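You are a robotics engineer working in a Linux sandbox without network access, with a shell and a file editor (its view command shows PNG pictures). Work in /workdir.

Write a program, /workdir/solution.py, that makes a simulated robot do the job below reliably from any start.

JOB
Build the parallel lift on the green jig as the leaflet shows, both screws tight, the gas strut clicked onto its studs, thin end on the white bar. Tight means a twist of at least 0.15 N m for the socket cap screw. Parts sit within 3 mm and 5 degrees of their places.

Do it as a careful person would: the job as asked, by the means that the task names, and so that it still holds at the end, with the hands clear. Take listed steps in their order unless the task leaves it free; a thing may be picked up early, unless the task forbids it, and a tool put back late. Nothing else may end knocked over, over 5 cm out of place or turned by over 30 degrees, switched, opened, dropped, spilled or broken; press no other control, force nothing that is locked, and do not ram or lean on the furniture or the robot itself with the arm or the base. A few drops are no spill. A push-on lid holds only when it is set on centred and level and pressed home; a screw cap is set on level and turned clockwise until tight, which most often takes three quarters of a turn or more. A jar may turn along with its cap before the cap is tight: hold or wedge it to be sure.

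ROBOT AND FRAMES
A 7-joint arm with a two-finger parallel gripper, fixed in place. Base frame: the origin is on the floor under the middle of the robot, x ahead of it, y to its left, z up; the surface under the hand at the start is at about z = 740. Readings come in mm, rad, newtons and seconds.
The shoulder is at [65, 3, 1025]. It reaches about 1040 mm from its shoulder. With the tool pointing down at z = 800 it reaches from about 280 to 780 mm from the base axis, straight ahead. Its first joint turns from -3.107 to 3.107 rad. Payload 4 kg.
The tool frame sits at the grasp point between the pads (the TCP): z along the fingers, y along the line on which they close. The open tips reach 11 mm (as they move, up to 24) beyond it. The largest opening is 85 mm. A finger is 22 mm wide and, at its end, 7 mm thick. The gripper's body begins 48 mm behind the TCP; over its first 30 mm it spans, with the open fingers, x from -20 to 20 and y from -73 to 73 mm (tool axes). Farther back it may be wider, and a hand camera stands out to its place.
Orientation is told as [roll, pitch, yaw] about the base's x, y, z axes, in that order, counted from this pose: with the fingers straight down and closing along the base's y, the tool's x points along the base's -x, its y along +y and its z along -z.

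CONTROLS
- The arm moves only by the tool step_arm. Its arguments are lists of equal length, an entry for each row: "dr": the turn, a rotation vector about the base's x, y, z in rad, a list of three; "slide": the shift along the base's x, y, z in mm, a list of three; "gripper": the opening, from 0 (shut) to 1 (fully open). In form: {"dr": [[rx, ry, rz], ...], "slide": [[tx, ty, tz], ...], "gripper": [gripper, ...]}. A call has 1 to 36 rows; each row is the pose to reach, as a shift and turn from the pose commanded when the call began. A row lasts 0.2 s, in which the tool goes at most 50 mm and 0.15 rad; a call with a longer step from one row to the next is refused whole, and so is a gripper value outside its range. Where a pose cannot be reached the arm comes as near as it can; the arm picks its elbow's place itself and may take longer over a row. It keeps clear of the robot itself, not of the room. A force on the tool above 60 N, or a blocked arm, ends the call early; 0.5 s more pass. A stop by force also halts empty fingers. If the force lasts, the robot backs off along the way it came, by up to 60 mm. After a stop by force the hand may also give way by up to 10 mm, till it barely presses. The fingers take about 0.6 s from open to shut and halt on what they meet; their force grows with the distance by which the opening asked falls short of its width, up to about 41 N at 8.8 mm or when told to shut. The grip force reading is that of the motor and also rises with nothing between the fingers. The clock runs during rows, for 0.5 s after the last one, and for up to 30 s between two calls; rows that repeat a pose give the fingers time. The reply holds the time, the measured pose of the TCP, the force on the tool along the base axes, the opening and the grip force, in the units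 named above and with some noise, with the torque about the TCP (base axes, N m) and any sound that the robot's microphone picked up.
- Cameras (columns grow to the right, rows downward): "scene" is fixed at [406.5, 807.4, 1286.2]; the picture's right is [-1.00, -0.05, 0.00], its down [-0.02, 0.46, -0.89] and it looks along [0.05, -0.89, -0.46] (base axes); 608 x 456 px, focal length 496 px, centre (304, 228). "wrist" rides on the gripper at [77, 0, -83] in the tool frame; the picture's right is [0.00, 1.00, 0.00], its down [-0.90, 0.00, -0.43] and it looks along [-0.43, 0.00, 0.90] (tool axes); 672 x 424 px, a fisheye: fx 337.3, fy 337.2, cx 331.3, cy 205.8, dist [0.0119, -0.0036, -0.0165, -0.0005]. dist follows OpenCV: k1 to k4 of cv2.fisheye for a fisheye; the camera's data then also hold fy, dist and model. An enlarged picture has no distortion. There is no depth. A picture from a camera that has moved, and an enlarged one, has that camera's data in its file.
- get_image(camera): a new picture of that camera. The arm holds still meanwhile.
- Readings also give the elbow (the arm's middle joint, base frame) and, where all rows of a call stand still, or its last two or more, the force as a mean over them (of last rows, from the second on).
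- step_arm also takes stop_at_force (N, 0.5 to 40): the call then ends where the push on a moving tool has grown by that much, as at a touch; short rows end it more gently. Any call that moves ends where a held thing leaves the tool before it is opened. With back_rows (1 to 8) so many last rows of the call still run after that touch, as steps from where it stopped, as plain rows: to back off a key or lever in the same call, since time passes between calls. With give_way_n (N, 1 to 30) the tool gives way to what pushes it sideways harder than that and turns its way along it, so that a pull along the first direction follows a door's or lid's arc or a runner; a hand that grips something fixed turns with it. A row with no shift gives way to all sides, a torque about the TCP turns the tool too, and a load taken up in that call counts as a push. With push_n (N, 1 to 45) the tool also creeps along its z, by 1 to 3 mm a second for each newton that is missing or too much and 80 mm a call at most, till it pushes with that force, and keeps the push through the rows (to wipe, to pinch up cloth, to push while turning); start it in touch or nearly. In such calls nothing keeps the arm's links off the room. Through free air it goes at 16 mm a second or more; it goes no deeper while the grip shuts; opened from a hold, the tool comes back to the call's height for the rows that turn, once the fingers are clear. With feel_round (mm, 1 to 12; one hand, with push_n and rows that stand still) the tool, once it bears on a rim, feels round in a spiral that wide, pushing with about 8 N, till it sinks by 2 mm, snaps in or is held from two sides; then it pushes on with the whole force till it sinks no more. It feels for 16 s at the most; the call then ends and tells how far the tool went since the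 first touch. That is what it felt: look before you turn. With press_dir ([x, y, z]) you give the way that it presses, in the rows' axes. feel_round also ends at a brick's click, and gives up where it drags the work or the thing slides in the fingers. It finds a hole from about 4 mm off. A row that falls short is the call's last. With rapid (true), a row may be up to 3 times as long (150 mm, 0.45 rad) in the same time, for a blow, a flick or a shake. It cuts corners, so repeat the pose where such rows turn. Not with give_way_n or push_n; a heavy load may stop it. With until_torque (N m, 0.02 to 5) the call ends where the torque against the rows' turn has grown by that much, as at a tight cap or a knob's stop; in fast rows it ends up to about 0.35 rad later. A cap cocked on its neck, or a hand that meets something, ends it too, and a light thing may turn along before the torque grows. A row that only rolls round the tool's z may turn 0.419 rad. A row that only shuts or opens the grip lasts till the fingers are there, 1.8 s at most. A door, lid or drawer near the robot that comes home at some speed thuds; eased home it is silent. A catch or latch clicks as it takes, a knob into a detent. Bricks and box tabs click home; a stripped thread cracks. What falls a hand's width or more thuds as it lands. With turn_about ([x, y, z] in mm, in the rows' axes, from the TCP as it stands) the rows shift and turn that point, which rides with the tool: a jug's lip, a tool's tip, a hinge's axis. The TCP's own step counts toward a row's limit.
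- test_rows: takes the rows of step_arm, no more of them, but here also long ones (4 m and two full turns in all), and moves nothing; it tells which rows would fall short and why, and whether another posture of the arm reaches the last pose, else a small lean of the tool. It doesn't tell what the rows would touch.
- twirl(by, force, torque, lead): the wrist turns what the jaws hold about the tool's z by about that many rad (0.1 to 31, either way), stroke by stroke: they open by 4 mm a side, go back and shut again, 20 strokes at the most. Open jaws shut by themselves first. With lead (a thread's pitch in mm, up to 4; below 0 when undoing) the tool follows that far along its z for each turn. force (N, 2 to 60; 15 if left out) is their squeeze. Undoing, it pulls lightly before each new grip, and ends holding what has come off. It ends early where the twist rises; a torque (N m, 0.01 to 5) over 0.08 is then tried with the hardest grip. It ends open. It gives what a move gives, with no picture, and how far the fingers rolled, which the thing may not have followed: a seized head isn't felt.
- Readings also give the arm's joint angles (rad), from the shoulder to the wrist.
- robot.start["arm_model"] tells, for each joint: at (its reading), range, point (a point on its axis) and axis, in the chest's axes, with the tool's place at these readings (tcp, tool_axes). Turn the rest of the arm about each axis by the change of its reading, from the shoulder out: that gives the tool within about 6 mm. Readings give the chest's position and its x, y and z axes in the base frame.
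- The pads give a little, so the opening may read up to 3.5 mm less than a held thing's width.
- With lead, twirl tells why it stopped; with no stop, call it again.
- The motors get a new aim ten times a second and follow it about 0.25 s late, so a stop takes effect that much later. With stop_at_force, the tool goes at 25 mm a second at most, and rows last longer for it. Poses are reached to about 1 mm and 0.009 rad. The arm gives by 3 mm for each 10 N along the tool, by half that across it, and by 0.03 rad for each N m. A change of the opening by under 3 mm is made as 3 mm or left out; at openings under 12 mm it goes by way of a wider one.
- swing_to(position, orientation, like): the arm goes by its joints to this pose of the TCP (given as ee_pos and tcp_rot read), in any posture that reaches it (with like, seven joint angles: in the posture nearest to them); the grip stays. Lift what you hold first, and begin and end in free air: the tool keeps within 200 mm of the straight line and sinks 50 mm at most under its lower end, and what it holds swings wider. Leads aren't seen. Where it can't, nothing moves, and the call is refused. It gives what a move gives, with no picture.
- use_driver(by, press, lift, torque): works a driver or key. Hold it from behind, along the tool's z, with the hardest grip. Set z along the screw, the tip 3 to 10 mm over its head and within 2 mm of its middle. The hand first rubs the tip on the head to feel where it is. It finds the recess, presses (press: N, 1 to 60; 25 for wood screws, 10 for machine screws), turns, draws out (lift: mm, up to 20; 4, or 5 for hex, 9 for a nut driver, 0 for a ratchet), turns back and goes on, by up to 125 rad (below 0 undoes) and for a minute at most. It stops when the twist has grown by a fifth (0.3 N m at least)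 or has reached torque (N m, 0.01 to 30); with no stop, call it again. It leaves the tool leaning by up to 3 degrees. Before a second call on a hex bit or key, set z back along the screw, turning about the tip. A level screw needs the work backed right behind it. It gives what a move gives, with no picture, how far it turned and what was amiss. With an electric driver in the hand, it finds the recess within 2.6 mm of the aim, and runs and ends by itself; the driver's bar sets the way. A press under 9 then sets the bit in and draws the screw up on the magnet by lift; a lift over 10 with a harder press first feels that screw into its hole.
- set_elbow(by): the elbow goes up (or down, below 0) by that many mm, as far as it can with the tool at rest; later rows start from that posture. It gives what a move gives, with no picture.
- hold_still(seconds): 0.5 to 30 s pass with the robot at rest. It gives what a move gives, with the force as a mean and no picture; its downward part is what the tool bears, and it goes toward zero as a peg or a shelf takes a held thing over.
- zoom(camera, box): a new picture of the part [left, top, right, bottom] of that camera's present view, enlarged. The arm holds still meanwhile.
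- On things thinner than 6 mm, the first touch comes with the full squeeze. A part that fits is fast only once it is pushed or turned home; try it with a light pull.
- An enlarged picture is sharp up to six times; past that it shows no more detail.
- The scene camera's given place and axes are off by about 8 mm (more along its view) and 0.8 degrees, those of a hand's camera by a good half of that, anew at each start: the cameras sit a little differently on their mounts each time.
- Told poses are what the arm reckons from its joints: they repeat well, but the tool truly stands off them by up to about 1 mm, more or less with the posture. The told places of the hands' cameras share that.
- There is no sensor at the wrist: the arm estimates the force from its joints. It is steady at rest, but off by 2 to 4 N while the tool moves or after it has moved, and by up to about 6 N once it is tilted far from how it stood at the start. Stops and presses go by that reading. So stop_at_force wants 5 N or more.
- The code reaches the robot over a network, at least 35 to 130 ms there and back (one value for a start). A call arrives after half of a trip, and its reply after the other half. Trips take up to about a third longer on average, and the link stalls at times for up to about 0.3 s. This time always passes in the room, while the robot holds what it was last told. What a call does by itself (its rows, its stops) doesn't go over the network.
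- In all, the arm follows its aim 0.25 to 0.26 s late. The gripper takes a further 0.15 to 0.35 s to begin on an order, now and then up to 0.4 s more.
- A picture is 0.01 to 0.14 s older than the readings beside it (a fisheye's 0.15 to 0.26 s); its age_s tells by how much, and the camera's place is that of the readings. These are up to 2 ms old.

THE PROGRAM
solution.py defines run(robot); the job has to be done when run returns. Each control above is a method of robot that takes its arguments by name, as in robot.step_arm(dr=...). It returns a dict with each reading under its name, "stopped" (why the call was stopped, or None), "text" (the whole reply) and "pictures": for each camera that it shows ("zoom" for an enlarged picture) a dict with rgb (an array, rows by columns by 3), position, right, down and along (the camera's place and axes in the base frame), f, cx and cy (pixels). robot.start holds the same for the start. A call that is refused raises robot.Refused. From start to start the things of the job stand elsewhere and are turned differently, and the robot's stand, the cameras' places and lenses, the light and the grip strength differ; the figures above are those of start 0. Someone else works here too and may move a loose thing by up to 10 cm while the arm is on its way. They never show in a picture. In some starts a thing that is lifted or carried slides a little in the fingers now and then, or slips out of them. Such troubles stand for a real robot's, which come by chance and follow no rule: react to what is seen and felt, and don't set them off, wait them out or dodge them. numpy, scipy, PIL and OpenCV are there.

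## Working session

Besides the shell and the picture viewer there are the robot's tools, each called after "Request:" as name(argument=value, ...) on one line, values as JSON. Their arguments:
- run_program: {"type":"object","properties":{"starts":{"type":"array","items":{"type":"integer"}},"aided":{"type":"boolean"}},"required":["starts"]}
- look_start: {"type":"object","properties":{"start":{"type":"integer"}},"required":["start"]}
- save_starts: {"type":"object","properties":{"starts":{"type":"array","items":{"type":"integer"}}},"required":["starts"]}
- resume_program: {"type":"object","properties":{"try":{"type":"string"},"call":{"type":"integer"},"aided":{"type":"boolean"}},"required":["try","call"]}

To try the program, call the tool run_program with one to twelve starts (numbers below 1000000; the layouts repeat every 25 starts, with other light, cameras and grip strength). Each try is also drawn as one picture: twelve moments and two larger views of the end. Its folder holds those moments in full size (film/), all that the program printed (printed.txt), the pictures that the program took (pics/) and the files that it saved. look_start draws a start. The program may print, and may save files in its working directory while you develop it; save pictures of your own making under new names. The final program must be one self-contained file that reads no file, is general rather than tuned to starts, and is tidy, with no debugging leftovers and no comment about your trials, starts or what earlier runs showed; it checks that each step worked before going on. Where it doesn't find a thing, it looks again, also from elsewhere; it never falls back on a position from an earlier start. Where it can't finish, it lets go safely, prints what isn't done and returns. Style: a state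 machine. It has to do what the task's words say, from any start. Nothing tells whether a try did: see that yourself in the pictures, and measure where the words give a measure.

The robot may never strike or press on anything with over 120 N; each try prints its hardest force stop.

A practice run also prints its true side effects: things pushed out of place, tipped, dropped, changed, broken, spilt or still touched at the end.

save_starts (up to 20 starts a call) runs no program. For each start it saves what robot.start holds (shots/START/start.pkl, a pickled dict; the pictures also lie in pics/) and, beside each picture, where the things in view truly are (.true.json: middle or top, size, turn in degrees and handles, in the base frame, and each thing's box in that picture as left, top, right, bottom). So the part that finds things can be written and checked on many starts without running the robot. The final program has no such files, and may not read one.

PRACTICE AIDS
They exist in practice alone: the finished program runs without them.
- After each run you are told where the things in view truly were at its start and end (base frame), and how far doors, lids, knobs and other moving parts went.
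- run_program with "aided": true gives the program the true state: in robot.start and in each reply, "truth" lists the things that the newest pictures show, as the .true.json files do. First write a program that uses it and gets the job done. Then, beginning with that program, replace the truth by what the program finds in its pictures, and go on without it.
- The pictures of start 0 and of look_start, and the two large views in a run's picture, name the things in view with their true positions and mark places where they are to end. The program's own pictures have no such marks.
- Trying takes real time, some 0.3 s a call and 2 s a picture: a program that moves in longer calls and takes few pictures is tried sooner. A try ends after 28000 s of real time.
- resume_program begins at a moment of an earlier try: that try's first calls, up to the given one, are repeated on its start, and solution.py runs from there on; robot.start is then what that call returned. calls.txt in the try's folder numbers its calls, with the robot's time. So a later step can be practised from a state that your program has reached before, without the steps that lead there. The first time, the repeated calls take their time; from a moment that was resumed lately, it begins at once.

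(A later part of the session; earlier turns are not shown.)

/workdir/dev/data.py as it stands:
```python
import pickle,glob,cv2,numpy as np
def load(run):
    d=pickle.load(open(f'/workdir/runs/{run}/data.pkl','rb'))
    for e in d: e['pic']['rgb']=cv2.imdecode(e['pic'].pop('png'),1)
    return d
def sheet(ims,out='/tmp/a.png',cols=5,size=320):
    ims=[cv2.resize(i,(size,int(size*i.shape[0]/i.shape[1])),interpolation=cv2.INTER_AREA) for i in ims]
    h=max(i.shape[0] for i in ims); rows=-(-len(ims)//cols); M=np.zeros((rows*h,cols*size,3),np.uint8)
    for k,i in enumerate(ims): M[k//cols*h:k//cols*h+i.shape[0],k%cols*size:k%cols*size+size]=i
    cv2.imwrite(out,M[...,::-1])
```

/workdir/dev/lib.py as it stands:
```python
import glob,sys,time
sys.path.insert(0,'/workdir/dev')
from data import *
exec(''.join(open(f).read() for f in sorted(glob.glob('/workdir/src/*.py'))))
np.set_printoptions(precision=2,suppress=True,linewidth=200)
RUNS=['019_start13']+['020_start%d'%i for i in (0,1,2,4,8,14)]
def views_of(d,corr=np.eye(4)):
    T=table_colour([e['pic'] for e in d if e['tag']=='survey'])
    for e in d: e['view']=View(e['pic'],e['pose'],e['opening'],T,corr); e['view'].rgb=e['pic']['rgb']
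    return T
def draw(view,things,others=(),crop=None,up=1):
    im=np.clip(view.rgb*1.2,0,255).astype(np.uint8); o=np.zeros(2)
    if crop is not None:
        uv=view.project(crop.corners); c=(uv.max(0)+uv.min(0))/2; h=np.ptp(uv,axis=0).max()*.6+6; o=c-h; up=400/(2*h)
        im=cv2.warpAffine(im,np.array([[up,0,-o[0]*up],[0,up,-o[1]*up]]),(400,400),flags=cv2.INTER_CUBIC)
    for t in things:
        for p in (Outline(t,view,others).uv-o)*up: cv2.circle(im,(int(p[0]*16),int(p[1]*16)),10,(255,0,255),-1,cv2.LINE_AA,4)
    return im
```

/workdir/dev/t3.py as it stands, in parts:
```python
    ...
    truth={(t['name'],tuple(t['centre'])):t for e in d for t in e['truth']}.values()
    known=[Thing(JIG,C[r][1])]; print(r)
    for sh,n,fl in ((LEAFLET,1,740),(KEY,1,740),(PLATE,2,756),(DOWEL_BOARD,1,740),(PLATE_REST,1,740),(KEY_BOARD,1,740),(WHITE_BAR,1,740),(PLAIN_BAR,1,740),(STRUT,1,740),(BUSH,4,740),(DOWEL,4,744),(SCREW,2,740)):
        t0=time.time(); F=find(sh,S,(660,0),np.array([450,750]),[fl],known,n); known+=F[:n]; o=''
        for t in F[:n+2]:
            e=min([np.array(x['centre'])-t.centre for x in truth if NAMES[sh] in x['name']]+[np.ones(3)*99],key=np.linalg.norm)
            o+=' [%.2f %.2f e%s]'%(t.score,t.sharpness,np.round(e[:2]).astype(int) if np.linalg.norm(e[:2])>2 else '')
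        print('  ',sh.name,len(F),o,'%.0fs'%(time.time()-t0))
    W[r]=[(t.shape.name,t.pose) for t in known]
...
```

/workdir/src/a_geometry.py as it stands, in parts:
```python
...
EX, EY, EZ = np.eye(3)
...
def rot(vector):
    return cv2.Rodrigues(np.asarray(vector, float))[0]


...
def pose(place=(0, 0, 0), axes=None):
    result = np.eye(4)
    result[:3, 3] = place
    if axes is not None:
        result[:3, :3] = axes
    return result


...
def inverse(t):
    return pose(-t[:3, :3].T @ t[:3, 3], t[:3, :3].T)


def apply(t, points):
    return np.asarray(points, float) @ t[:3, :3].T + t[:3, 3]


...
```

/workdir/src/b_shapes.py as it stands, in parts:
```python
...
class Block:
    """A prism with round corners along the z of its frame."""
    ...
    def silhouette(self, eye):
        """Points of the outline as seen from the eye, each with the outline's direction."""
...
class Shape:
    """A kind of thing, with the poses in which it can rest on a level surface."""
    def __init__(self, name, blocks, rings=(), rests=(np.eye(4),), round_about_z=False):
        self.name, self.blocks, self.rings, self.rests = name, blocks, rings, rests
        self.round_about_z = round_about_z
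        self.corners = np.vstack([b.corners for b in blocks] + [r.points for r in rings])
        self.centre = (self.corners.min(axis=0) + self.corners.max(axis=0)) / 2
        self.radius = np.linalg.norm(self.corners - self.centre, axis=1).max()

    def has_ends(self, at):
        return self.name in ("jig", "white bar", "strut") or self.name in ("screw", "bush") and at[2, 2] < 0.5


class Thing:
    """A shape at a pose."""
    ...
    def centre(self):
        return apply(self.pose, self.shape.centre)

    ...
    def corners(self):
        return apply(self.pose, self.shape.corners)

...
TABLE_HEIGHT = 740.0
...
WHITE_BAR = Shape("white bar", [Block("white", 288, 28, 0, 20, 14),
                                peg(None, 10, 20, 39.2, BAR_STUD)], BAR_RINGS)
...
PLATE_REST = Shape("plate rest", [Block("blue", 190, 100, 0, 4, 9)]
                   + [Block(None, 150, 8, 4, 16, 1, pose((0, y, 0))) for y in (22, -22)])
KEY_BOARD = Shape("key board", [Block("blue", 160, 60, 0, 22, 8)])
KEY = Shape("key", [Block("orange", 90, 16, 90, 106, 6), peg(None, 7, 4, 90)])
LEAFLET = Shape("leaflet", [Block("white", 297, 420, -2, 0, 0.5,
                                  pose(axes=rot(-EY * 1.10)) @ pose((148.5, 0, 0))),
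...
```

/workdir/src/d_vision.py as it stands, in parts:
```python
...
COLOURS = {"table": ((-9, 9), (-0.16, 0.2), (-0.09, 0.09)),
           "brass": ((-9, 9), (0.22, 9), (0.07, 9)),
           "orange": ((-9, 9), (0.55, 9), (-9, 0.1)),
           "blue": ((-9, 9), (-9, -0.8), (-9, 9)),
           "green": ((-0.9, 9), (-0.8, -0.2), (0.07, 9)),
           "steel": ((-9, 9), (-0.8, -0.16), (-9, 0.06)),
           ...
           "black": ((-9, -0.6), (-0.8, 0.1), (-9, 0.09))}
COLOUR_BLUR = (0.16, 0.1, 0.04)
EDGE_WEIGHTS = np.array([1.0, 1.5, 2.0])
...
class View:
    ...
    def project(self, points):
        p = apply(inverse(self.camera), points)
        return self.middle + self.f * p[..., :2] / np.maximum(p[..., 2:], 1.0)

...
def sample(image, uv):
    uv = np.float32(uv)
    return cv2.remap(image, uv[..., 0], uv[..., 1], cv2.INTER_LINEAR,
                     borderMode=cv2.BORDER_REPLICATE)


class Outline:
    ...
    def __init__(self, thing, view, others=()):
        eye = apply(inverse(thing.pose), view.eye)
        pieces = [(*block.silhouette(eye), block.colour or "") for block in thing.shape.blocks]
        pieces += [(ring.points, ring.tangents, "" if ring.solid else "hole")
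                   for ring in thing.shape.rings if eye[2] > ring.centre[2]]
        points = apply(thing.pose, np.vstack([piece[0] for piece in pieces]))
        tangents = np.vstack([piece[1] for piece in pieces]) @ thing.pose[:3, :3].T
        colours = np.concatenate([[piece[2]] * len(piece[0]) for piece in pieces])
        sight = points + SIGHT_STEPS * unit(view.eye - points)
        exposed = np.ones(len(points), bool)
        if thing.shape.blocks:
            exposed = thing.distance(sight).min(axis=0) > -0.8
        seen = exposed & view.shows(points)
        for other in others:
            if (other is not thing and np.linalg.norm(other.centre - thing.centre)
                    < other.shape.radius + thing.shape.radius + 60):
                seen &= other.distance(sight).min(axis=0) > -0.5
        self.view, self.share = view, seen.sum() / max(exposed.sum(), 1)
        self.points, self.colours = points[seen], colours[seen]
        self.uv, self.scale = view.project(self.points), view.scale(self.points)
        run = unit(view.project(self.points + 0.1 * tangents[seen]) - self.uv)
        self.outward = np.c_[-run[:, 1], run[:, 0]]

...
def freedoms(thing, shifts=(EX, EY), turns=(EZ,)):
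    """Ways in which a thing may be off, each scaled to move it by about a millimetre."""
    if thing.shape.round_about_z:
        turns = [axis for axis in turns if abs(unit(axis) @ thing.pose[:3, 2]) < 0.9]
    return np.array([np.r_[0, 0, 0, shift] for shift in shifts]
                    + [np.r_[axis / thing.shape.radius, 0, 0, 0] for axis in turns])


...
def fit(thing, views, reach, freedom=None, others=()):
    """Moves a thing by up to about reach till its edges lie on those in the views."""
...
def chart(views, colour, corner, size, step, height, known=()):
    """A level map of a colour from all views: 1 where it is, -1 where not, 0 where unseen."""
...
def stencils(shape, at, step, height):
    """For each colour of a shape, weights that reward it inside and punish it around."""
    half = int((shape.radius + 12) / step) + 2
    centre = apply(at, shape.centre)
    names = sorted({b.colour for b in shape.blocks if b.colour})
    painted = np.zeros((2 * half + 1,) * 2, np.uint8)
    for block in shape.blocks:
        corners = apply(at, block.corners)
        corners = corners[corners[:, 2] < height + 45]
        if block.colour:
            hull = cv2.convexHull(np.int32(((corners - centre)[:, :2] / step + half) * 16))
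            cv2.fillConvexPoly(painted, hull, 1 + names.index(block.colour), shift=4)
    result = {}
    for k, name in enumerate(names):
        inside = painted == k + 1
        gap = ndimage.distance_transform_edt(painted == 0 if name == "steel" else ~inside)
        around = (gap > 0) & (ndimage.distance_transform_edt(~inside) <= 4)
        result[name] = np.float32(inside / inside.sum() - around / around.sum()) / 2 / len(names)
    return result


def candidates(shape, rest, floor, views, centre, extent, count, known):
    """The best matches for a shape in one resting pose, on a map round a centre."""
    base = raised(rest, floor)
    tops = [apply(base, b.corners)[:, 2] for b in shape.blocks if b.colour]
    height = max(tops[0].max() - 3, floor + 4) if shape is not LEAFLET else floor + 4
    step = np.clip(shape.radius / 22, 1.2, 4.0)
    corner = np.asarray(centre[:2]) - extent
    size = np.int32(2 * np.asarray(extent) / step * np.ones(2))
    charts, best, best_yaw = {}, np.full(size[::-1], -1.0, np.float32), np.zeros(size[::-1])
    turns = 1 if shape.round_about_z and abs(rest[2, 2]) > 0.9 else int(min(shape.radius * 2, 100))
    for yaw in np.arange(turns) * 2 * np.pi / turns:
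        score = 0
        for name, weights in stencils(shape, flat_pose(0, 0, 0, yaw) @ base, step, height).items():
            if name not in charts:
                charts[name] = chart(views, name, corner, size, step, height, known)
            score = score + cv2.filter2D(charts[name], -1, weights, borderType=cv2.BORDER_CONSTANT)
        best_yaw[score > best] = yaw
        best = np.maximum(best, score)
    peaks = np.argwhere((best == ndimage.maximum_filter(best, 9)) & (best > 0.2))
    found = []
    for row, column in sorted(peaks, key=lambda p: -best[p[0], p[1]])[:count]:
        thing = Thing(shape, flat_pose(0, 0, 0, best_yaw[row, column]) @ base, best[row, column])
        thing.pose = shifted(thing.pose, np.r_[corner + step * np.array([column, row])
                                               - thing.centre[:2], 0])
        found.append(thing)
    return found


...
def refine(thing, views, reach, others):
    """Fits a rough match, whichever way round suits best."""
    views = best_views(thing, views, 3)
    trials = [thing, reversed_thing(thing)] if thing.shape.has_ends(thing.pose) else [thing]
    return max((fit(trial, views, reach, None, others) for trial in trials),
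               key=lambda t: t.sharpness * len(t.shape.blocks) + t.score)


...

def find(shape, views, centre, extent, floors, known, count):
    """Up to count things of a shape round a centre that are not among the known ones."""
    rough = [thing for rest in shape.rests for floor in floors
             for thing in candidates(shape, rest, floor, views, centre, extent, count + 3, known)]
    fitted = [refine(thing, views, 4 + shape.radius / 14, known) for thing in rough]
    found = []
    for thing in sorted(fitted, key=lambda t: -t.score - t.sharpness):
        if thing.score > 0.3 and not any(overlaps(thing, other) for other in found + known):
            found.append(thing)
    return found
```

View /tmp/a.png

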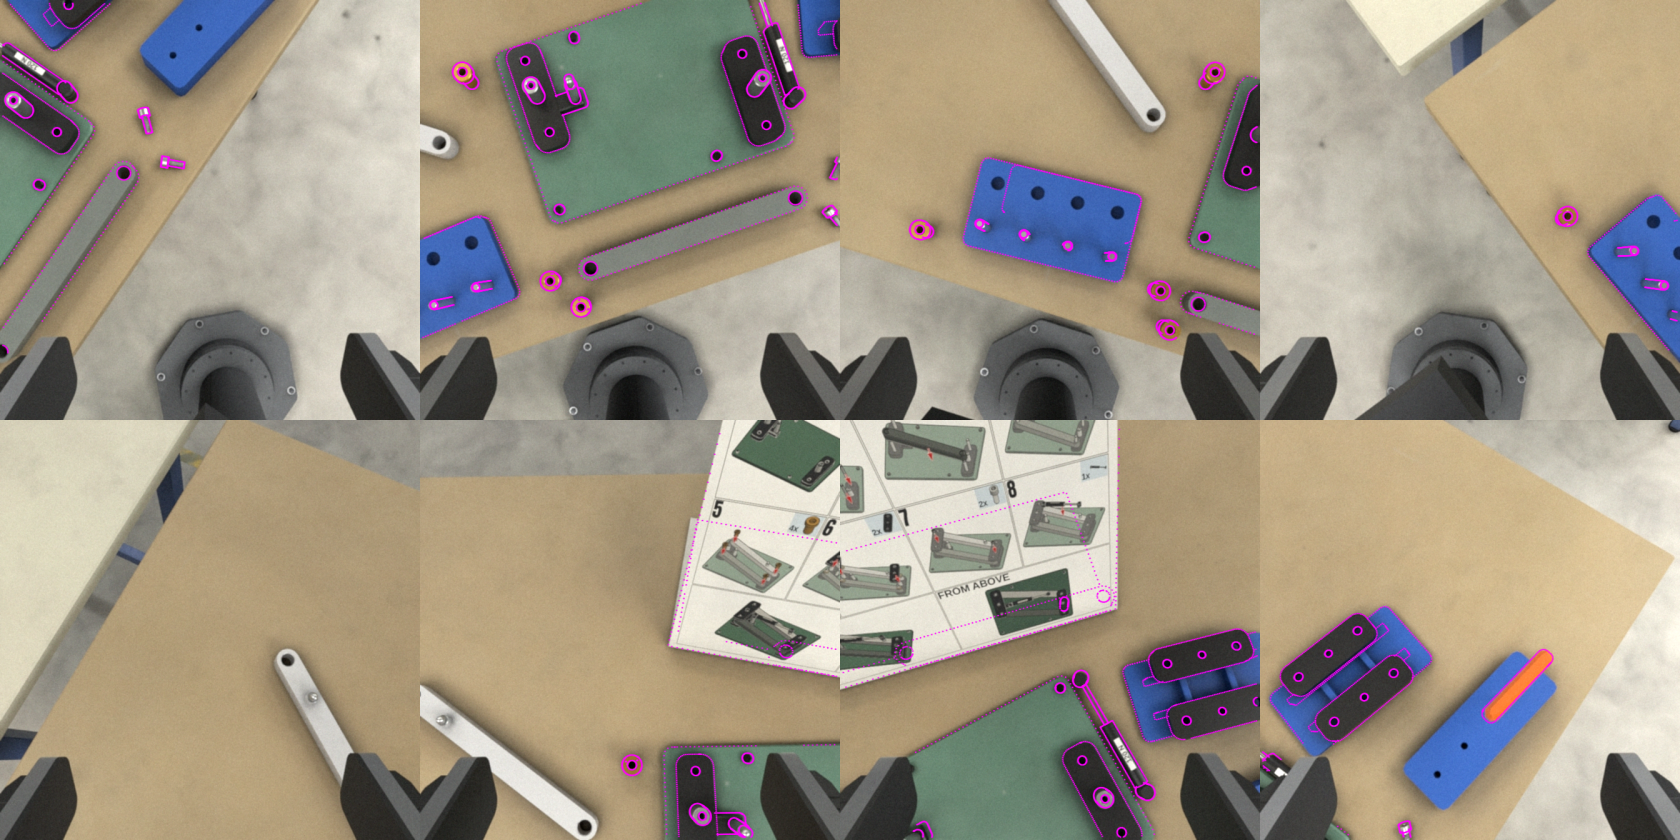

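```bash
cd /workdir/dev; cat > t4.py <<'E'
from lib import *
C=pickle.load(open('cal.pkl','rb'))
def flat(v,t,z,half=130,step=.5):
    g=np.arange(-half,half,step); X=apply(t,np.stack([*np.meshgrid(g,g),np.zeros((len(g),)*2)],-1)); X[...,2]=z
    im=sample(np.clip(v.rgb*1.25,0,255).astype(np.uint8),v.project(X))
    for k in range(-half//10*10,half,10):
        i=int((k+half)/step); L=14 if k%50==0 else 6
        if i>=0: im[:L,i]=(255,0,0); im[i,:L]=(255,0,0)
    return im
r='020_start0'; d=load(r); views_of(d,C[r][0]); W=dict(pickle.load(open(f'world_{r}.pkl','rb'))); S=[e['view'] for e in d if e['tag']=='survey']
m=[e for e in d if e['tag']=='mid']
print([e['about']['name'] for e in m])
st=[e for e in m if 'strut' in e['about']['name']][0]['view']
t=fit(Thing(STRUT,W['strut']),[st],4)
a=flat(st,t.pose,749,90,180/1560)[620:940]
key=W['key']
cv2.imwrite('/tmp/a.png',np.vstack([np.hstack([flat(S[8],key,762),flat(S[8],W['plate rest'],744),flat(S[8],W['plate rest'],756)]),a])[...,::-1])
E
python3 t4.py
```

```text
['lift side plate', 'short gas strut']
```

View /tmp/a.png

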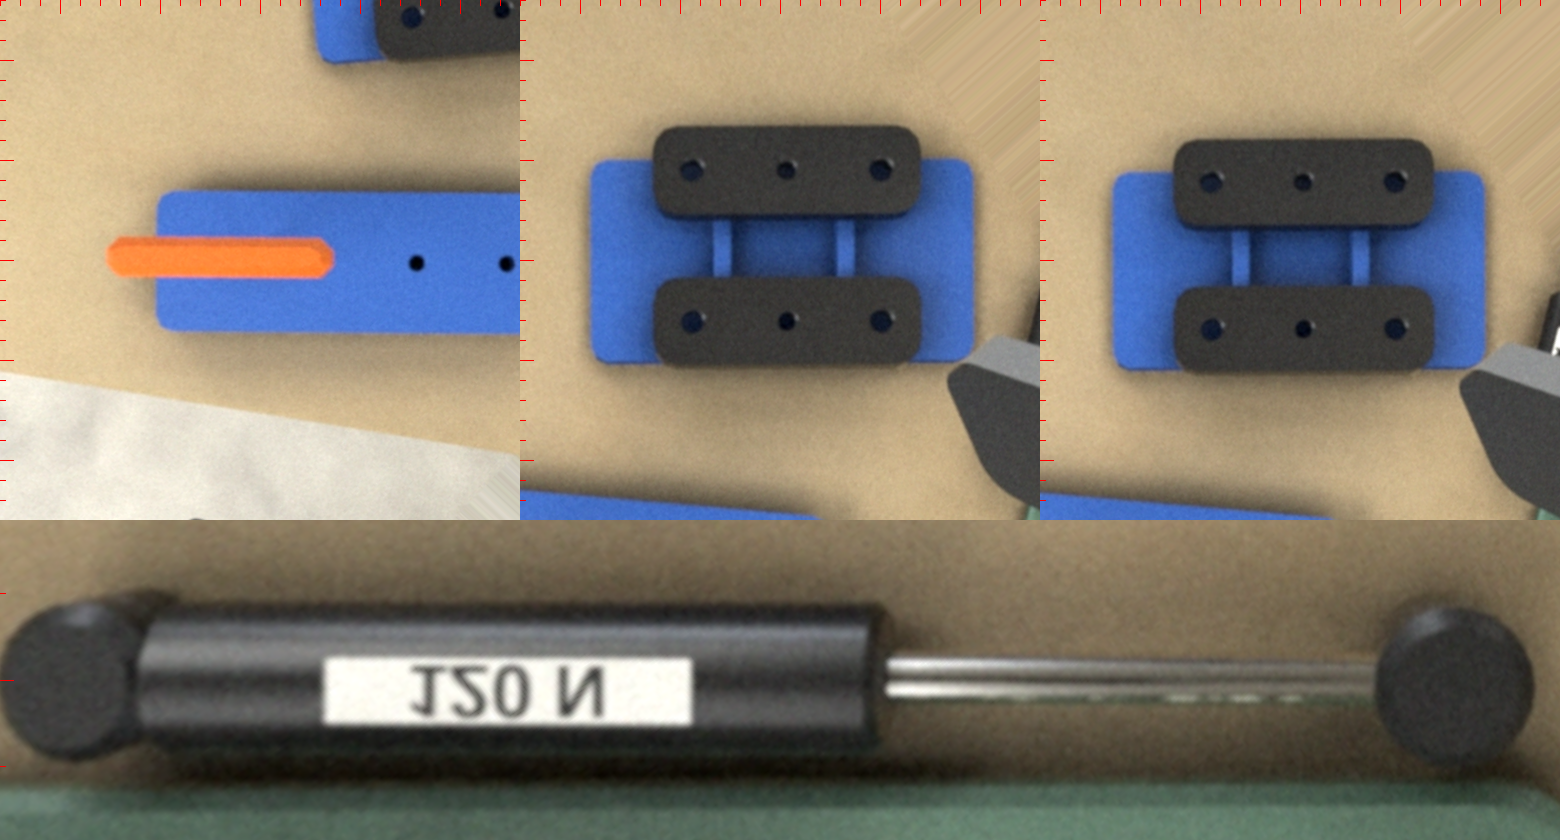

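```bash
cd /workdir; python3 - <<'E'
s=open('src/b_shapes.py').read()
s=s.replace('[Block(None, 150, 8, 4, 16, 1, pose((0, y, 0))) for y in (22, -22)]','[Block(None, 8, 96, 4, 16, 1, pose((x, 0, 0))) for x in (30, -30)]')
s=s.replace('Block("blue", 160, 60, 0, 22, 8)','Block("blue", 190, 70, 0, 22, 9)')
s=s[:s.index('LEAFLET = ')]+'''LEAFLET_SLOPE = pose(axes=rot(-EY * 1.10)) @ pose((148.5, 0, 0))
LEAFLET = Shape("leaflet", [Block("white", 297, 420, -2, 0, frame=LEAFLET_SLOPE),
                            Block("bulk", 290, 414, -25, -2, frame=LEAFLET_SLOPE),
                            Block("bulk", 170, 420, 0, 2, frame=pose((108, 0, 0)))])
'''
s=s.replace("self.centre = (self.corners.min(axis=0) + self.corners.max(axis=0)) / 2","self.centre = (self.corners.min(axis=0) + self.corners.max(axis=0)) / 2")
open('src/b_shapes.py','w').write(s)
s=open('src/d_vision.py').read()
s=s.replace('''        pieces = [(*block.silhouette(eye), block.colour or "") for block in thing.shape.blocks]
''','''        pieces = [(*block.silhouette(eye), SHADED.get(block.colour, block.colour or ""))
                  for block in thing.shape.blocks if block.colour != "bulk"]
''')
s=s.replace('COLOUR_BLUR =','SHADED = {"white": "steel", "grey": "steel"}\nCOLOUR_BLUR =')
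s=s.replace("names = sorted({b.colour for b in shape.blocks if b.colour})","names = sorted({b.colour for b in shape.blocks} & set(COLOURS))").replace("        if block.colour:\n","        if block.colour in names:\n")
open('src/d_vision.py','w').write(s)
E
cd dev; cat > t5.py <<'E'
from lib import *
C=pickle.load(open('cal.pkl','rb'))
r='020_start0'; d=load(r); views_of(d,C[r][0]); W=dict(pickle.load(open(f'world_{r}.pkl','rb'))); S=[e['view'] for e in d if e['tag']=='survey']
k=Thing(KEY,W['key'])
for L,Wd,Hh in ((170,70,22),(180,70,22),(190,70,22),(200,70,22),(180,70,18),(180,70,26),(190,70,26)):
    sh=Shape('kb',[Block('blue',L,Wd,0,Hh,9)]); t=fit(Thing(sh,W['key']@pose((40,0,0))),[S[0],S[8],S[7]],14,None,[k]); print(L,Wd,Hh,round(t.score,2),round(t.sharpness,3),apply(inverse(t.pose),k.centre))
E
python3 t5.py
```

```text
170 70 22 0.74 0.532 [-33.57  -0.38  55.  ]
180 70 22 0.76 0.534 [-38.58  -0.38  55.  ]
190 70 22 0.91 0.597 [-52.91  -0.36  55.  ]
200 70 22 0.96 0.646 [-48.2   -0.37  55.  ]
180 70 18 0.71 0.476 [-37.17  -0.22  55.  ]
180 70 26 0.75 0.522 [-39.84  -0.43  55.  ]
190 70 26 0.9 0.607 [-52.16  -0.43  55.  ]
```

```bash
cd /workdir; sed -i 's/Block("blue", 190, 70, 0, 22, 9)/Block("blue", 200, 70, 0, 24, 9)/' src/b_shapes.py; cd dev; (python3 t3.py 0246 > /tmp/o1 &  python3 t3.py 135 > /tmp/o2; wait); cat /tmp/o1 /tmp/o2 | sed 's/e\[99 99\]/X/g; s/ e\]/]/g' | awk '/^0/{printf "\n%s\n",$0;next}{printf "%s;",$0}'
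```

```text
019_start13
   leaflet 2  [0.50 0.21 X] [0.38 0.24 X] 1s;   key 1  [0.55 0.53 e[-1 -2]] 1s;   plate 3  [0.82 0.56] [0.71 0.62] [0.48 0.29 X] 2s;   dowel board 4  [0.95 0.77] [0.49 0.34 X] [0.45 0.27 X] 1s;   plate rest 3  [0.93 0.64] [0.88 0.37 X] [0.35 0.25 e[ 54 -42]] 2s;   key board 2  [0.95 0.69 X] [0.63 0.53 X] 1s;   white bar 3  [0.50 0.21 X] [0.40 0.15 X] [0.33 0.15 X] 2s;   plain bar 4  [0.95 0.62] [0.45 0.18 X] [0.46 0.18 X] 1s;   strut 2  [0.71 0.45] [0.34 0.24 X] 6s;   bush 7  [0.84 0.60] [0.84 0.60] [0.85 0.59] [0.77 0.56] [0.51 0.34 e[-3 -5]] [0.31 0.21 X] 5s;   dowel 9  [0.78 0.65] [0.68 0.58] [0.70 0.45 X] [0.60 0.53] [0.50 0.48] [0.46 0.29 X] 5s;   screw 5  [0.81 0.51] [0.71 0.40] [0.47 0.27 e[ -60 -113]] [0.38 0.27 X] 3s;
020_start1
   leaflet 2  [0.45 0.25 X] [0.36 0.25 X] 1s;   key 1  [0.53 0.54] 1s;   plate 2  [0.83 0.68] [0.86 0.60] 3s;   dowel board 4  [0.97 0.76] [0.34 0.29 X] [0.34 0.28 X] 1s;   plate rest 2  [0.95 0.66] [0.88 0.33 X] 2s;   key board 3  [0.90 0.62 X] [0.72 0.58 X] [0.44 0.37 X] 1s;   white bar 1  [0.53 0.30 X] 3s;   plain bar 2  [0.93 0.58] [0.44 0.25 X] 2s;   strut 1  [0.73 0.47] 6s;   bush 3  [0.88 0.62] [0.86 0.58] [0.81 0.60] 6s;   dowel 10  [0.78 0.44 X] [0.58 0.57] [0.68 0.42 X] [0.67 0.37 X] [0.52 0.53] [0.51 0.49] 5s;   screw 5  [0.80 0.45] [0.76 0.45] [0.41 0.32 X] [0.42 0.24 X] 4s;
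020_start4
   leaflet 1  [0.50 0.28 X] 1s;   key 1  [0.57 0.55] 2s;   plate 2  [0.83 0.67] [0.55 0.60] 3s;   dowel board 3  [0.97 0.69] [0.47 0.41 X] [0.45 0.35 X] 2s;   plate rest 2  [0.85 0.58] [0.47 0.30 X] 2s;   key board 2  [0.96 0.61 X] [0.59 0.45 X] 1s;   white bar 1  [0.54 0.30 X] 4s;   plain bar 2  [0.95 0.59] [0.48 0.22 X] 1s;   strut 2  [0.71 0.47] [0.30 0.20 X] 4s;   bush 4  [0.87 0.62] [0.88 0.59] [0.81 0.57] [0.78 0.51] 5s;   dowel 10  [0.56 0.54] [0.59 0.48 X] [0.49 0.51] [0.43 0.49] [0.43 0.45 e[1 1]] [0.46 0.33 X] 4s;   screw 4  [0.77 0.42] [0.74 0.43] [0.44 0.28 X] [0.41 0.23 X] 3s;
020_start14
   leaflet 2  [0.45 0.34 X] [0.35 0.24 X] 1s;   key 1  [0.60 0.49] 1s;   plate 2  [0.82 0.65] [0.80 0.58] 1s;   dowel board 3  [0.97 0.69] [0.42 0.39 X] [0.47 0.29 X] 1s;   plate rest 2  [0.74 0.57] [0.77 0.23 X] 1s;   key board 2  [0.97 0.66 X] [0.57 0.41 X] 1s;   white bar 1  [0.49 0.28 X] 1s;   plain bar 2  [0.94 0.61] [0.49 0.23 X] 1s;   strut 2  [0.71 0.44 e[0 2]] [0.31 0.21 X] 4s;   bush 5  [0.86 0.64] [0.83 0.63] [0.85 0.60] [0.64 0.56] [0.38 0.29 e[-4  3]] 4s;   dowel 11  [0.73 0.59] [0.73 0.58] [0.68 0.52] [0.65 0.54] [0.67 0.40 X] [0.56 0.39 X] 4s;   screw 5  [0.84 0.49] [0.74 0.44] [0.57 0.34 X] [0.52 0.33 X] 2s;
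020_start0
   leaflet 2  [0.93 0.50 e[-2 -2]] [0.30 0.17 X] 1s;   key 1  [0.56 0.56 e[-2 -1]] 2s;   plate 2  [0.93 0.64] [0.71 0.59] 3s;   dowel board 4  [0.94 0.70] [0.50 0.33 X] [0.40 0.34 X] 1s;   plate rest 2  [0.93 0.55] [0.91 0.34 X] 2s;   key board 3  [0.96 0.66 X] [0.78 0.60 X] [0.30 0.29 X] 1s;   white bar 1  [0.94 0.41] 3s;   plain bar 3  [0.96 0.53] [0.52 0.22 X] [0.41 0.16 X] 1s;   strut 1  [0.65 0.40] 6s;   bush 4  [0.88 0.54] [0.82 0.56] [0.83 0.55] [0.81 0.56] 6s;   dowel 11  [0.74 0.59] [0.66 0.55] [0.62 0.50] [0.56 0.47] [0.53 0.33 X] [0.54 0.30 X] 4s;   screw 5  [0.67 0.39] [0.64 0.34] [0.47 0.29 X] [0.45 0.27 X] 3s;
020_start2
   leaflet 2  [0.35 0.16 X] [0.33 0.17 X] 1s;   key 1  [0.74 0.59] 1s;   plate 2  [0.91 0.71] [0.76 0.62] 3s;   dowel board 4  [0.97 0.70] [0.35 0.32 X] [0.40 0.26 X] 1s;   plate rest 2  [0.96 0.58] [0.70 0.23 X] 2s;   key board 3  [0.97 0.71 X] [0.78 0.65 X] [0.35 0.31 X] 1s;   white bar 3  [0.55 0.22 X] [0.40 0.19 X] [0.40 0.16 X] 3s;   plain bar 3  [0.94 0.66] [0.52 0.21 X] [0.46 0.22 X] 1s;   strut 1  [0.73 0.47] 6s;   bush 4  [0.90 0.66] [0.87 0.62] [0.85 0.63] [0.82 0.56] 7s;   dowel 6  [0.80 0.53 X] [0.72 0.47 X] [0.55 0.52] [0.72 0.31 X] [0.45 0.34 X] [0.35 0.25 X] 4s;   screw 5  [0.73 0.45] [0.63 0.46] [0.61 0.40 X] [0.54 0.39 X] 2s;
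020_start8
   leaflet 1  [0.35 0.22 X] 1s;   key 1  [0.55 0.52 e[-1 -2]] 1s;   plate 2  [0.80 0.66] [0.78 0.62] 3s;   dowel board 3  [0.97 0.67] [0.46 0.37 X] [0.32 0.29 X] 2s;   plate rest 4  [0.80 0.57] [0.44 0.24 X] [0.42 0.21 e[140  73]] 2s;   key board 3  [0.82 0.57 X] [0.64 0.45 X] [0.32 0.32 X] 1s;   white bar 1  [0.55 0.32 X] 3s;   plain bar 2  [0.90 0.53] [0.44 0.26 X] 2s;   strut 2  [0.78 0.50] [0.31 0.21 X] 5s;   bush 3  [0.78 0.54] [0.67 0.53] [0.69 0.50] 6s;   dowel 10  [0.57 0.53] [0.71 0.33 X] [0.55 0.46] [0.53 0.44 e[ 3 -1]] [0.42 0.45 e[ 2 -1]] [0.47 0.35 X] 5s;   screw 5  [0.85 0.47] [0.72 0.41] [0.43 0.30 X] [0.41 0.33 X] 3s;
```

```bash
cd /workdir; python3 - <<'E'
s=open('src/d_vision.py').read()
s=s.replace('''def candidates(shape, rest, floor, views, centre, extent, count, known):''','''def table_outline(views, jig):
    """The convex outline of the table on which the jig stands, as far as it is seen."""
    corner, size, step = np.array([100, -1000]), (300, 500), 4
    bare = chart(views, "table", corner, size, step, TABLE_HEIGHT) > 0.3
    bare = ndimage.binary_opening(bare, iterations=1)
    under_jig = np.zeros(bare.shape, np.uint8)
    cv2.fillConvexPoly(under_jig, cv2.convexHull(np.int32((jig.corners[:, :2] - corner) / step)), 1)
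    patches, _ = ndimage.label(bare | ndimage.binary_dilation(under_jig, iterations=6))
    rows, columns = np.nonzero(bare & (patches == patches[under_jig > 0][0]))
    return cv2.convexHull(np.float32(corner + step * np.c_[columns, rows]))[:, 0]


def candidates(shape, rest, floor, views, centre, extent, count, known, table=None):''')
s=s.replace('''                charts[name] = chart(views, name, corner, size, step, height, known)
''','''                charts[name] = np.minimum(chart(views, name, corner, size, step, height, known),
                                          2 * on_table - 1)
''')
s=s.replace('''    turns = 1 if shape.round''','''    on_table = np.full(size[::-1], table is None, np.float32)
    if table is not None:
        cv2.fillConvexPoly(on_table, np.int32(np.round((table - corner) / step)), 1)
    turns = 1 if shape.round''')
s=s.replace("def find(shape, views, centre, extent, floors, known, count):","def find(shape, views, centre, extent, floors, known, count, table):").replace("count + 3, known)]","count + 3, known, table)]")
s=s.replace('''    found = []
    for thing in sorted(fitted, key=lambda t: -t.score - t.sharpness):''','''    for thing, match in zip(fitted, rough):
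        thing.match = match.score
    found = []
    for thing in sorted(fitted, key=lambda t: -t.score - t.sharpness - t.match):''')
open('src/d_vision.py','w').write(s)
s=open('src/b_shapes.py').read()
s=s.replace('("jig", "white bar", "strut")','("jig", "white bar", "strut", "leaflet")')
open('src/b_shapes.py','w').write(s)
s=open('dev/t3.py').read()
s=s.replace("(LEAFLET,1,740),","(WHITE_BAR,1,740),(LEAFLET,1,740),").replace("(WHITE_BAR,1,740),(PLAIN","(PLAIN").replace("known,n)","known,n,tab)").replace("; print(r)","; print(r); tab=table_outline(S,known[0])")
s=s.replace("' [%.2f %.2f e%s]'%(t.score,t.sharpness,","' [%d %d %d e%s]'%(100*t.match,100*t.score,100*t.sharpness,").replace("F[:n+2]","F[:n+1]").replace(",'%.0fs'%(time.time()-t0)","").replace("sh.name,len(F),o","sh.name,o")
open('dev/t3.py','w').write(s)
E
cd dev; cat > r3.sh <<'E'
(python3 t3.py 0246 > /tmp/o1 &  python3 t3.py 135 > /tmp/o2; wait); cat /tmp/o1 /tmp/o2 | sed 's/e\[99 99\]/X/g; s/ e\]/]/g; s/   */ /g' | awk '/^0/{printf "\n%s\n",$0;next}{printf "%s;",$0}'
E
bash r3.sh
```

```text
019_start13
 white bar [76 96 52] [49 32 18 X]; leaflet [35 40 34 e[-86 44]]; key [71 55 52 e[-1 -2]]; plate [83 82 55] [62 70 62]; dowel board [89 96 75] [60 48 34 X]; plate rest [68 93 64] [44 91 39 X]; key board [89 94 69 X] [60 70 54 X]; plain bar [80 95 57]; strut [55 71 45]; bush [77 84 58] [68 85 60] [78 76 55] [63 83 59] [56 51 33 e[-3 -5]]; dowel [82 77 64] [80 68 58] [79 59 52] [78 50 47] [58 37 19 X]; screw [74 81 50] [68 71 40] [46 45 26 e[ -59 -112]];
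020_start1
 white bar [72 96 55] [43 52 23 X]; leaflet [38 96 58 e[-2 0]]; key [60 53 54]; plate [79 83 67] [84 85 59]; dowel board [89 97 75] [64 33 28 X]; plate rest [66 94 65] [43 87 33 X]; key board [88 89 61 X] [58 71 57 X]; plain bar [80 93 58]; strut [57 73 46]; bush [73 87 61] [70 85 60] [69 81 59] [59 85 58]; dowel [79 58 56] [81 51 53] [77 50 49] [72 47 45] [49 44 27 X]; screw [72 79 45] [72 75 45] [46 42 26 X];
020_start4
 white bar [73 95 54] [33 54 29 X]; leaflet [37 90 52]; key [69 56 54]; plate [65 83 66] [82 55 59]; dowel board [91 97 69] [65 47 41 X]; plate rest [70 84 58] [45 46 30 X]; key board [82 95 61 X] [58 58 45 X]; plain bar [77 95 59] [31 46 23 X]; strut [56 70 47] [35 30 22 X]; bush [73 87 58] [67 87 61] [64 81 57] [71 77 50]; dowel [74 56 53] [75 48 50] [71 43 48] [67 43 45 e[1 1]] [51 46 28 X]; screw [68 74 43] [65 77 41] [53 30 17 X];
020_start14
 white bar [72 96 59] [45 51 24 X]; leaflet [41 89 55 e[-2 2]] [28 34 28 X]; key [66 59 49]; plate [83 82 64] [70 79 57]; dowel board [84 97 69] [64 41 38 X]; plate rest [68 74 56] [40 91 31 X]; key board [84 97 66 X] [55 57 41 X]; plain bar [77 94 61] [25 51 19 X]; strut [57 71 43 e[0 2]] [30 32 22 X]; bush [78 85 63] [70 85 62] [71 85 59] [49 64 56] [57 38 28 e[-4 3]]; dowel [73 72 58] [70 72 57] [68 67 52] [67 64 54] [49 48 25 X]; screw [73 83 49] [59 74 44] [44 42 26 X];
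020_start0
 white bar [71 93 41] [45 53 21 X]; leaflet [40 92 50 e[-2 -2]] [35 30 17 e[ 20 144]]; key [67 56 56 e[-2 -1]]; plate [84 92 63] [85 70 58]; dowel board [89 94 70] [56 50 33 X]; plate rest [68 92 55] [41 91 34 X]; key board [81 95 65 X] [61 77 59 X]; plain bar [80 95 53]; strut [61 65 39] [38 35 22 X]; bush [79 87 54] [70 80 55] [66 81 56] [65 83 54]; dowel [79 73 58] [79 65 54] [76 61 50] [74 56 47] [71 53 33 X]; screw [70 67 38] [69 63 34] [63 47 28 X];
020_start2
 white bar [72 96 56] [43 54 22 X]; leaflet [40 93 58]; key [69 74 59]; plate [76 91 70] [82 76 62]; dowel board [87 97 68] [65 35 31 X]; plate rest [70 95 58] [39 80 23 X]; key board [84 97 70 X] [57 74 62 X]; plain bar [78 94 66]; strut [59 72 46] [40 41 26 X]; bush [71 89 65] [72 85 62] [69 86 62] [67 82 55]; dowel [78 49 54] [73 55 52] [79 48 52] [79 43 49] [65 40 30 X]; screw [70 72 45] [60 62 45] [64 44 24 X];
020_start8
 white bar [71 95 47] [44 50 22 X]; leaflet [39 96 63 e[-2 -1]] [39 37 20 e[164 -7]]; key [78 55 51 e[-1 -2]]; plate [83 79 65] [85 78 62]; dowel board [88 97 66] [62 46 37 X]; plate rest [69 79 57] [66 42 21 e[140 73]]; key board [86 82 56 X] [57 63 44 X]; plain bar [81 90 53]; strut [53 78 49] [27 30 20 X]; bush [71 83 59] [66 77 54] [69 68 50] [65 67 53]; dowel [78 56 52] [74 55 45] [70 53 44 e[ 3 -1]] [75 41 45 e[ 2 -1]] [33 50 34 X]; screw [70 85 47] [71 71 40];
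```

```bash
cd /workdir; python3 - <<'E'
s=open('src/d_vision.py').read()
s=s.replace('''    return max((fit(trial, views, reach, None, others) for trial in trials),''','''    if thing.shape is LEAFLET:
        trials = [Thing(LEAFLET, trial.pose @ pose(EY * aside))
                  for trial in trials for aside in range(-120, 121, 40)]
    return max((fit(trial, views, reach, None, others) for trial in trials),''')
open('src/d_vision.py','w').write(s)
E
cd dev; python3 t3.py 0 | head -3; cat > t6.py <<'E'
from lib import *
C=pickle.load(open('cal.pkl','rb')); SH={s.name:s for s in globals().values() if isinstance(s,Shape)}
ims=[]
for r in RUNS:
    d=load(r); views_of(d,C[r][0]); W=[Thing(SH[n],p) for n,p in pickle.load(open(f'world_{r}.pkl','rb'))]; o=[]
    for e in d:
        if 'about' not in e: continue
        c=np.array(e['about']['centre']); t=min([w for w in W if w.shape not in(DOWEL_BOARD,PLATE_REST)],key=lambda w:np.linalg.norm(w.centre-c))
        f=fit(t,[e['view']],4,None,[w for w in W if w is not t]); z=fit(f,[e['view']],4,freedoms(f,(EX,EY,EZ)),[w for w in W if w is not t])
        o.append('%s %d %d (%.1f %.1f|%.1f)'%(t.shape.name[:3],100*f.score,100*f.sharpness,*(f.centre-t.centre)[:2],z.centre[2]-f.centre[2]))
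        if r in('020_start4','020_start14') and t.shape in(SCREW,BUSH,DOWEL,STRUT,PLATE): ims.append(draw(e['view'],[f],[w for w in W if w is not t],crop=f))
    print(r,*o)
sheet(ims,cols=6,size=280)
E
python3 t6.py
```

```text
019_start13
   white bar  [76 96 52 e] [49 32 18 e[99 99]]
   leaflet  [35 66 59 e[-61 160]]
019_start13 str 71 33 (-0.5 -0.4|-2.7) pla 53 52 (0.8 -0.4|0.7) scr 66 22 (0.1 0.2|-1.3) pla 93 65 (0.9 0.2|0.0) bus 86 55 (0.4 0.1|-0.3) dow 51 37 (0.2 -0.5|0.8) bus 86 55 (0.1 0.7|0.0) whi 94 52 (-0.6 -0.1|1.3) dow 52 37 (0.1 -0.5|0.7) bus 86 53 (0.1 0.3|-1.3) bus 86 53 (-0.2 0.2|-1.3)
020_start0 pla 76 58 (-0.5 -0.7|-2.2) scr 68 19 (-1.2 1.2|-2.6) scr 76 19 (-0.1 0.1|-3.1) str 74 36 (0.4 -0.1|-1.8) pla 94 59 (0.5 -0.7|0.7) bus 86 55 (0.9 -0.8|0.0) bus 86 55 (1.1 0.1|-0.1) bus 86 54 (0.5 -1.8|-0.8) dow 63 40 (0.8 0.8|2.1) dow 56 37 (-0.5 0.8|0.6) whi 94 44 (0.6 0.6|2.0) bus 86 55 (1.4 0.1|0.0)
020_start1 str 74 35 (-0.6 -2.1|-3.7) pla 67 64 (-0.5 -0.7|-0.5) scr 75 30 (-0.1 -0.5|-1.2) scr 72 26 (-0.5 -0.4|-0.8) pla 94 66 (0.7 -0.4|0.1) bus 86 58 (0.7 -0.1|-0.2) bus 86 58 (0.7 -0.2|0.0) dow 61 39 (0.7 0.1|0.6) bus 84 64 (1.0 -0.1|-0.1) whi 94 51 (0.9 -0.3|0.9) dow 62 39 (0.1 -0.2|0.1) bus 86 57 (0.9 -0.6|0.0)
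020_start2 scr 71 29 (-0.3 0.1|0.0) str 81 38 (-0.2 0.2|-4.0) pla 53 59 (-0.2 -0.6|1.2) scr 71 24 (-0.4 0.9|-2.9) pla 94 70 (0.4 0.0|0.0) bus 85 59 (0.3 -0.4|0.0) whi 94 57 (0.6 -0.6|0.8) dow 58 42 (0.3 -0.8|0.4) dow 54 37 (0.6 -1.0|0.4) bus 85 57 (0.8 -0.3|-0.1) bus 85 57 (0.8 -0.4|0.0) bus 85 58 (1.0 -0.4|0.6)
020_start4 pla 53 61 (0.6 -0.8|0.0) scr 69 24 (0.8 -0.8|-1.6) scr 67 27 (0.9 -0.8|-0.2) pla 93 69 (0.5 -1.2|-0.3) bus 86 58 (0.7 -0.4|0.2) dow 60 40 (1.2 -0.8|0.3) whi 94 57 (0.4 -0.3|0.6) dow 61 39 (0.9 -0.6|-0.3) bus 68 36 (1.2 -0.6|-1.2) bus 86 58 (0.3 -0.1|0.0) bus 92 75 (-0.2 -0.8|0.0)
020_start8 scr 69 28 (-0.1 0.5|-1.6) str 64 30 (-2.8 1.0|-2.3) pla 62 61 (-0.5 -0.3|1.0) scr 71 30 (-0.7 0.6|0.0) pla 94 65 (0.8 -0.1|1.0) bus 86 58 (0.1 -0.6|0.3) bus 86 54 (0.9 -0.6|0.6) bus 86 56 (0.4 -0.4|0.6) bus 86 58 (0.3 -0.4|0.1) dow 62 40 (0.7 -0.8|3.3) whi 94 45 (0.6 -1.4|1.6) dow 59 37 (1.1 -0.3|1.0)
020_start14 scr 76 33 (0.7 0.1|-1.0) pla 62 59 (-1.6 -0.2|1.5) str 81 34 (-2.8 2.0|-6.4) scr 51 23 (2.3 -0.5|-2.4) pla 94 65 (1.2 0.9|1.1) bus 86 54 (0.9 0.6|1.0) bus 86 55 (0.6 0.4|0.3) dow 66 46 (0.7 0.4|2.7) bus 92 67 (-0.4 1.4|0.6) dow 60 39 (0.4 0.1|0.4) whi 94 54 (-0.4 1.7|0.4) bus 93 64 (-1.7 -1.0|1.2)
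```

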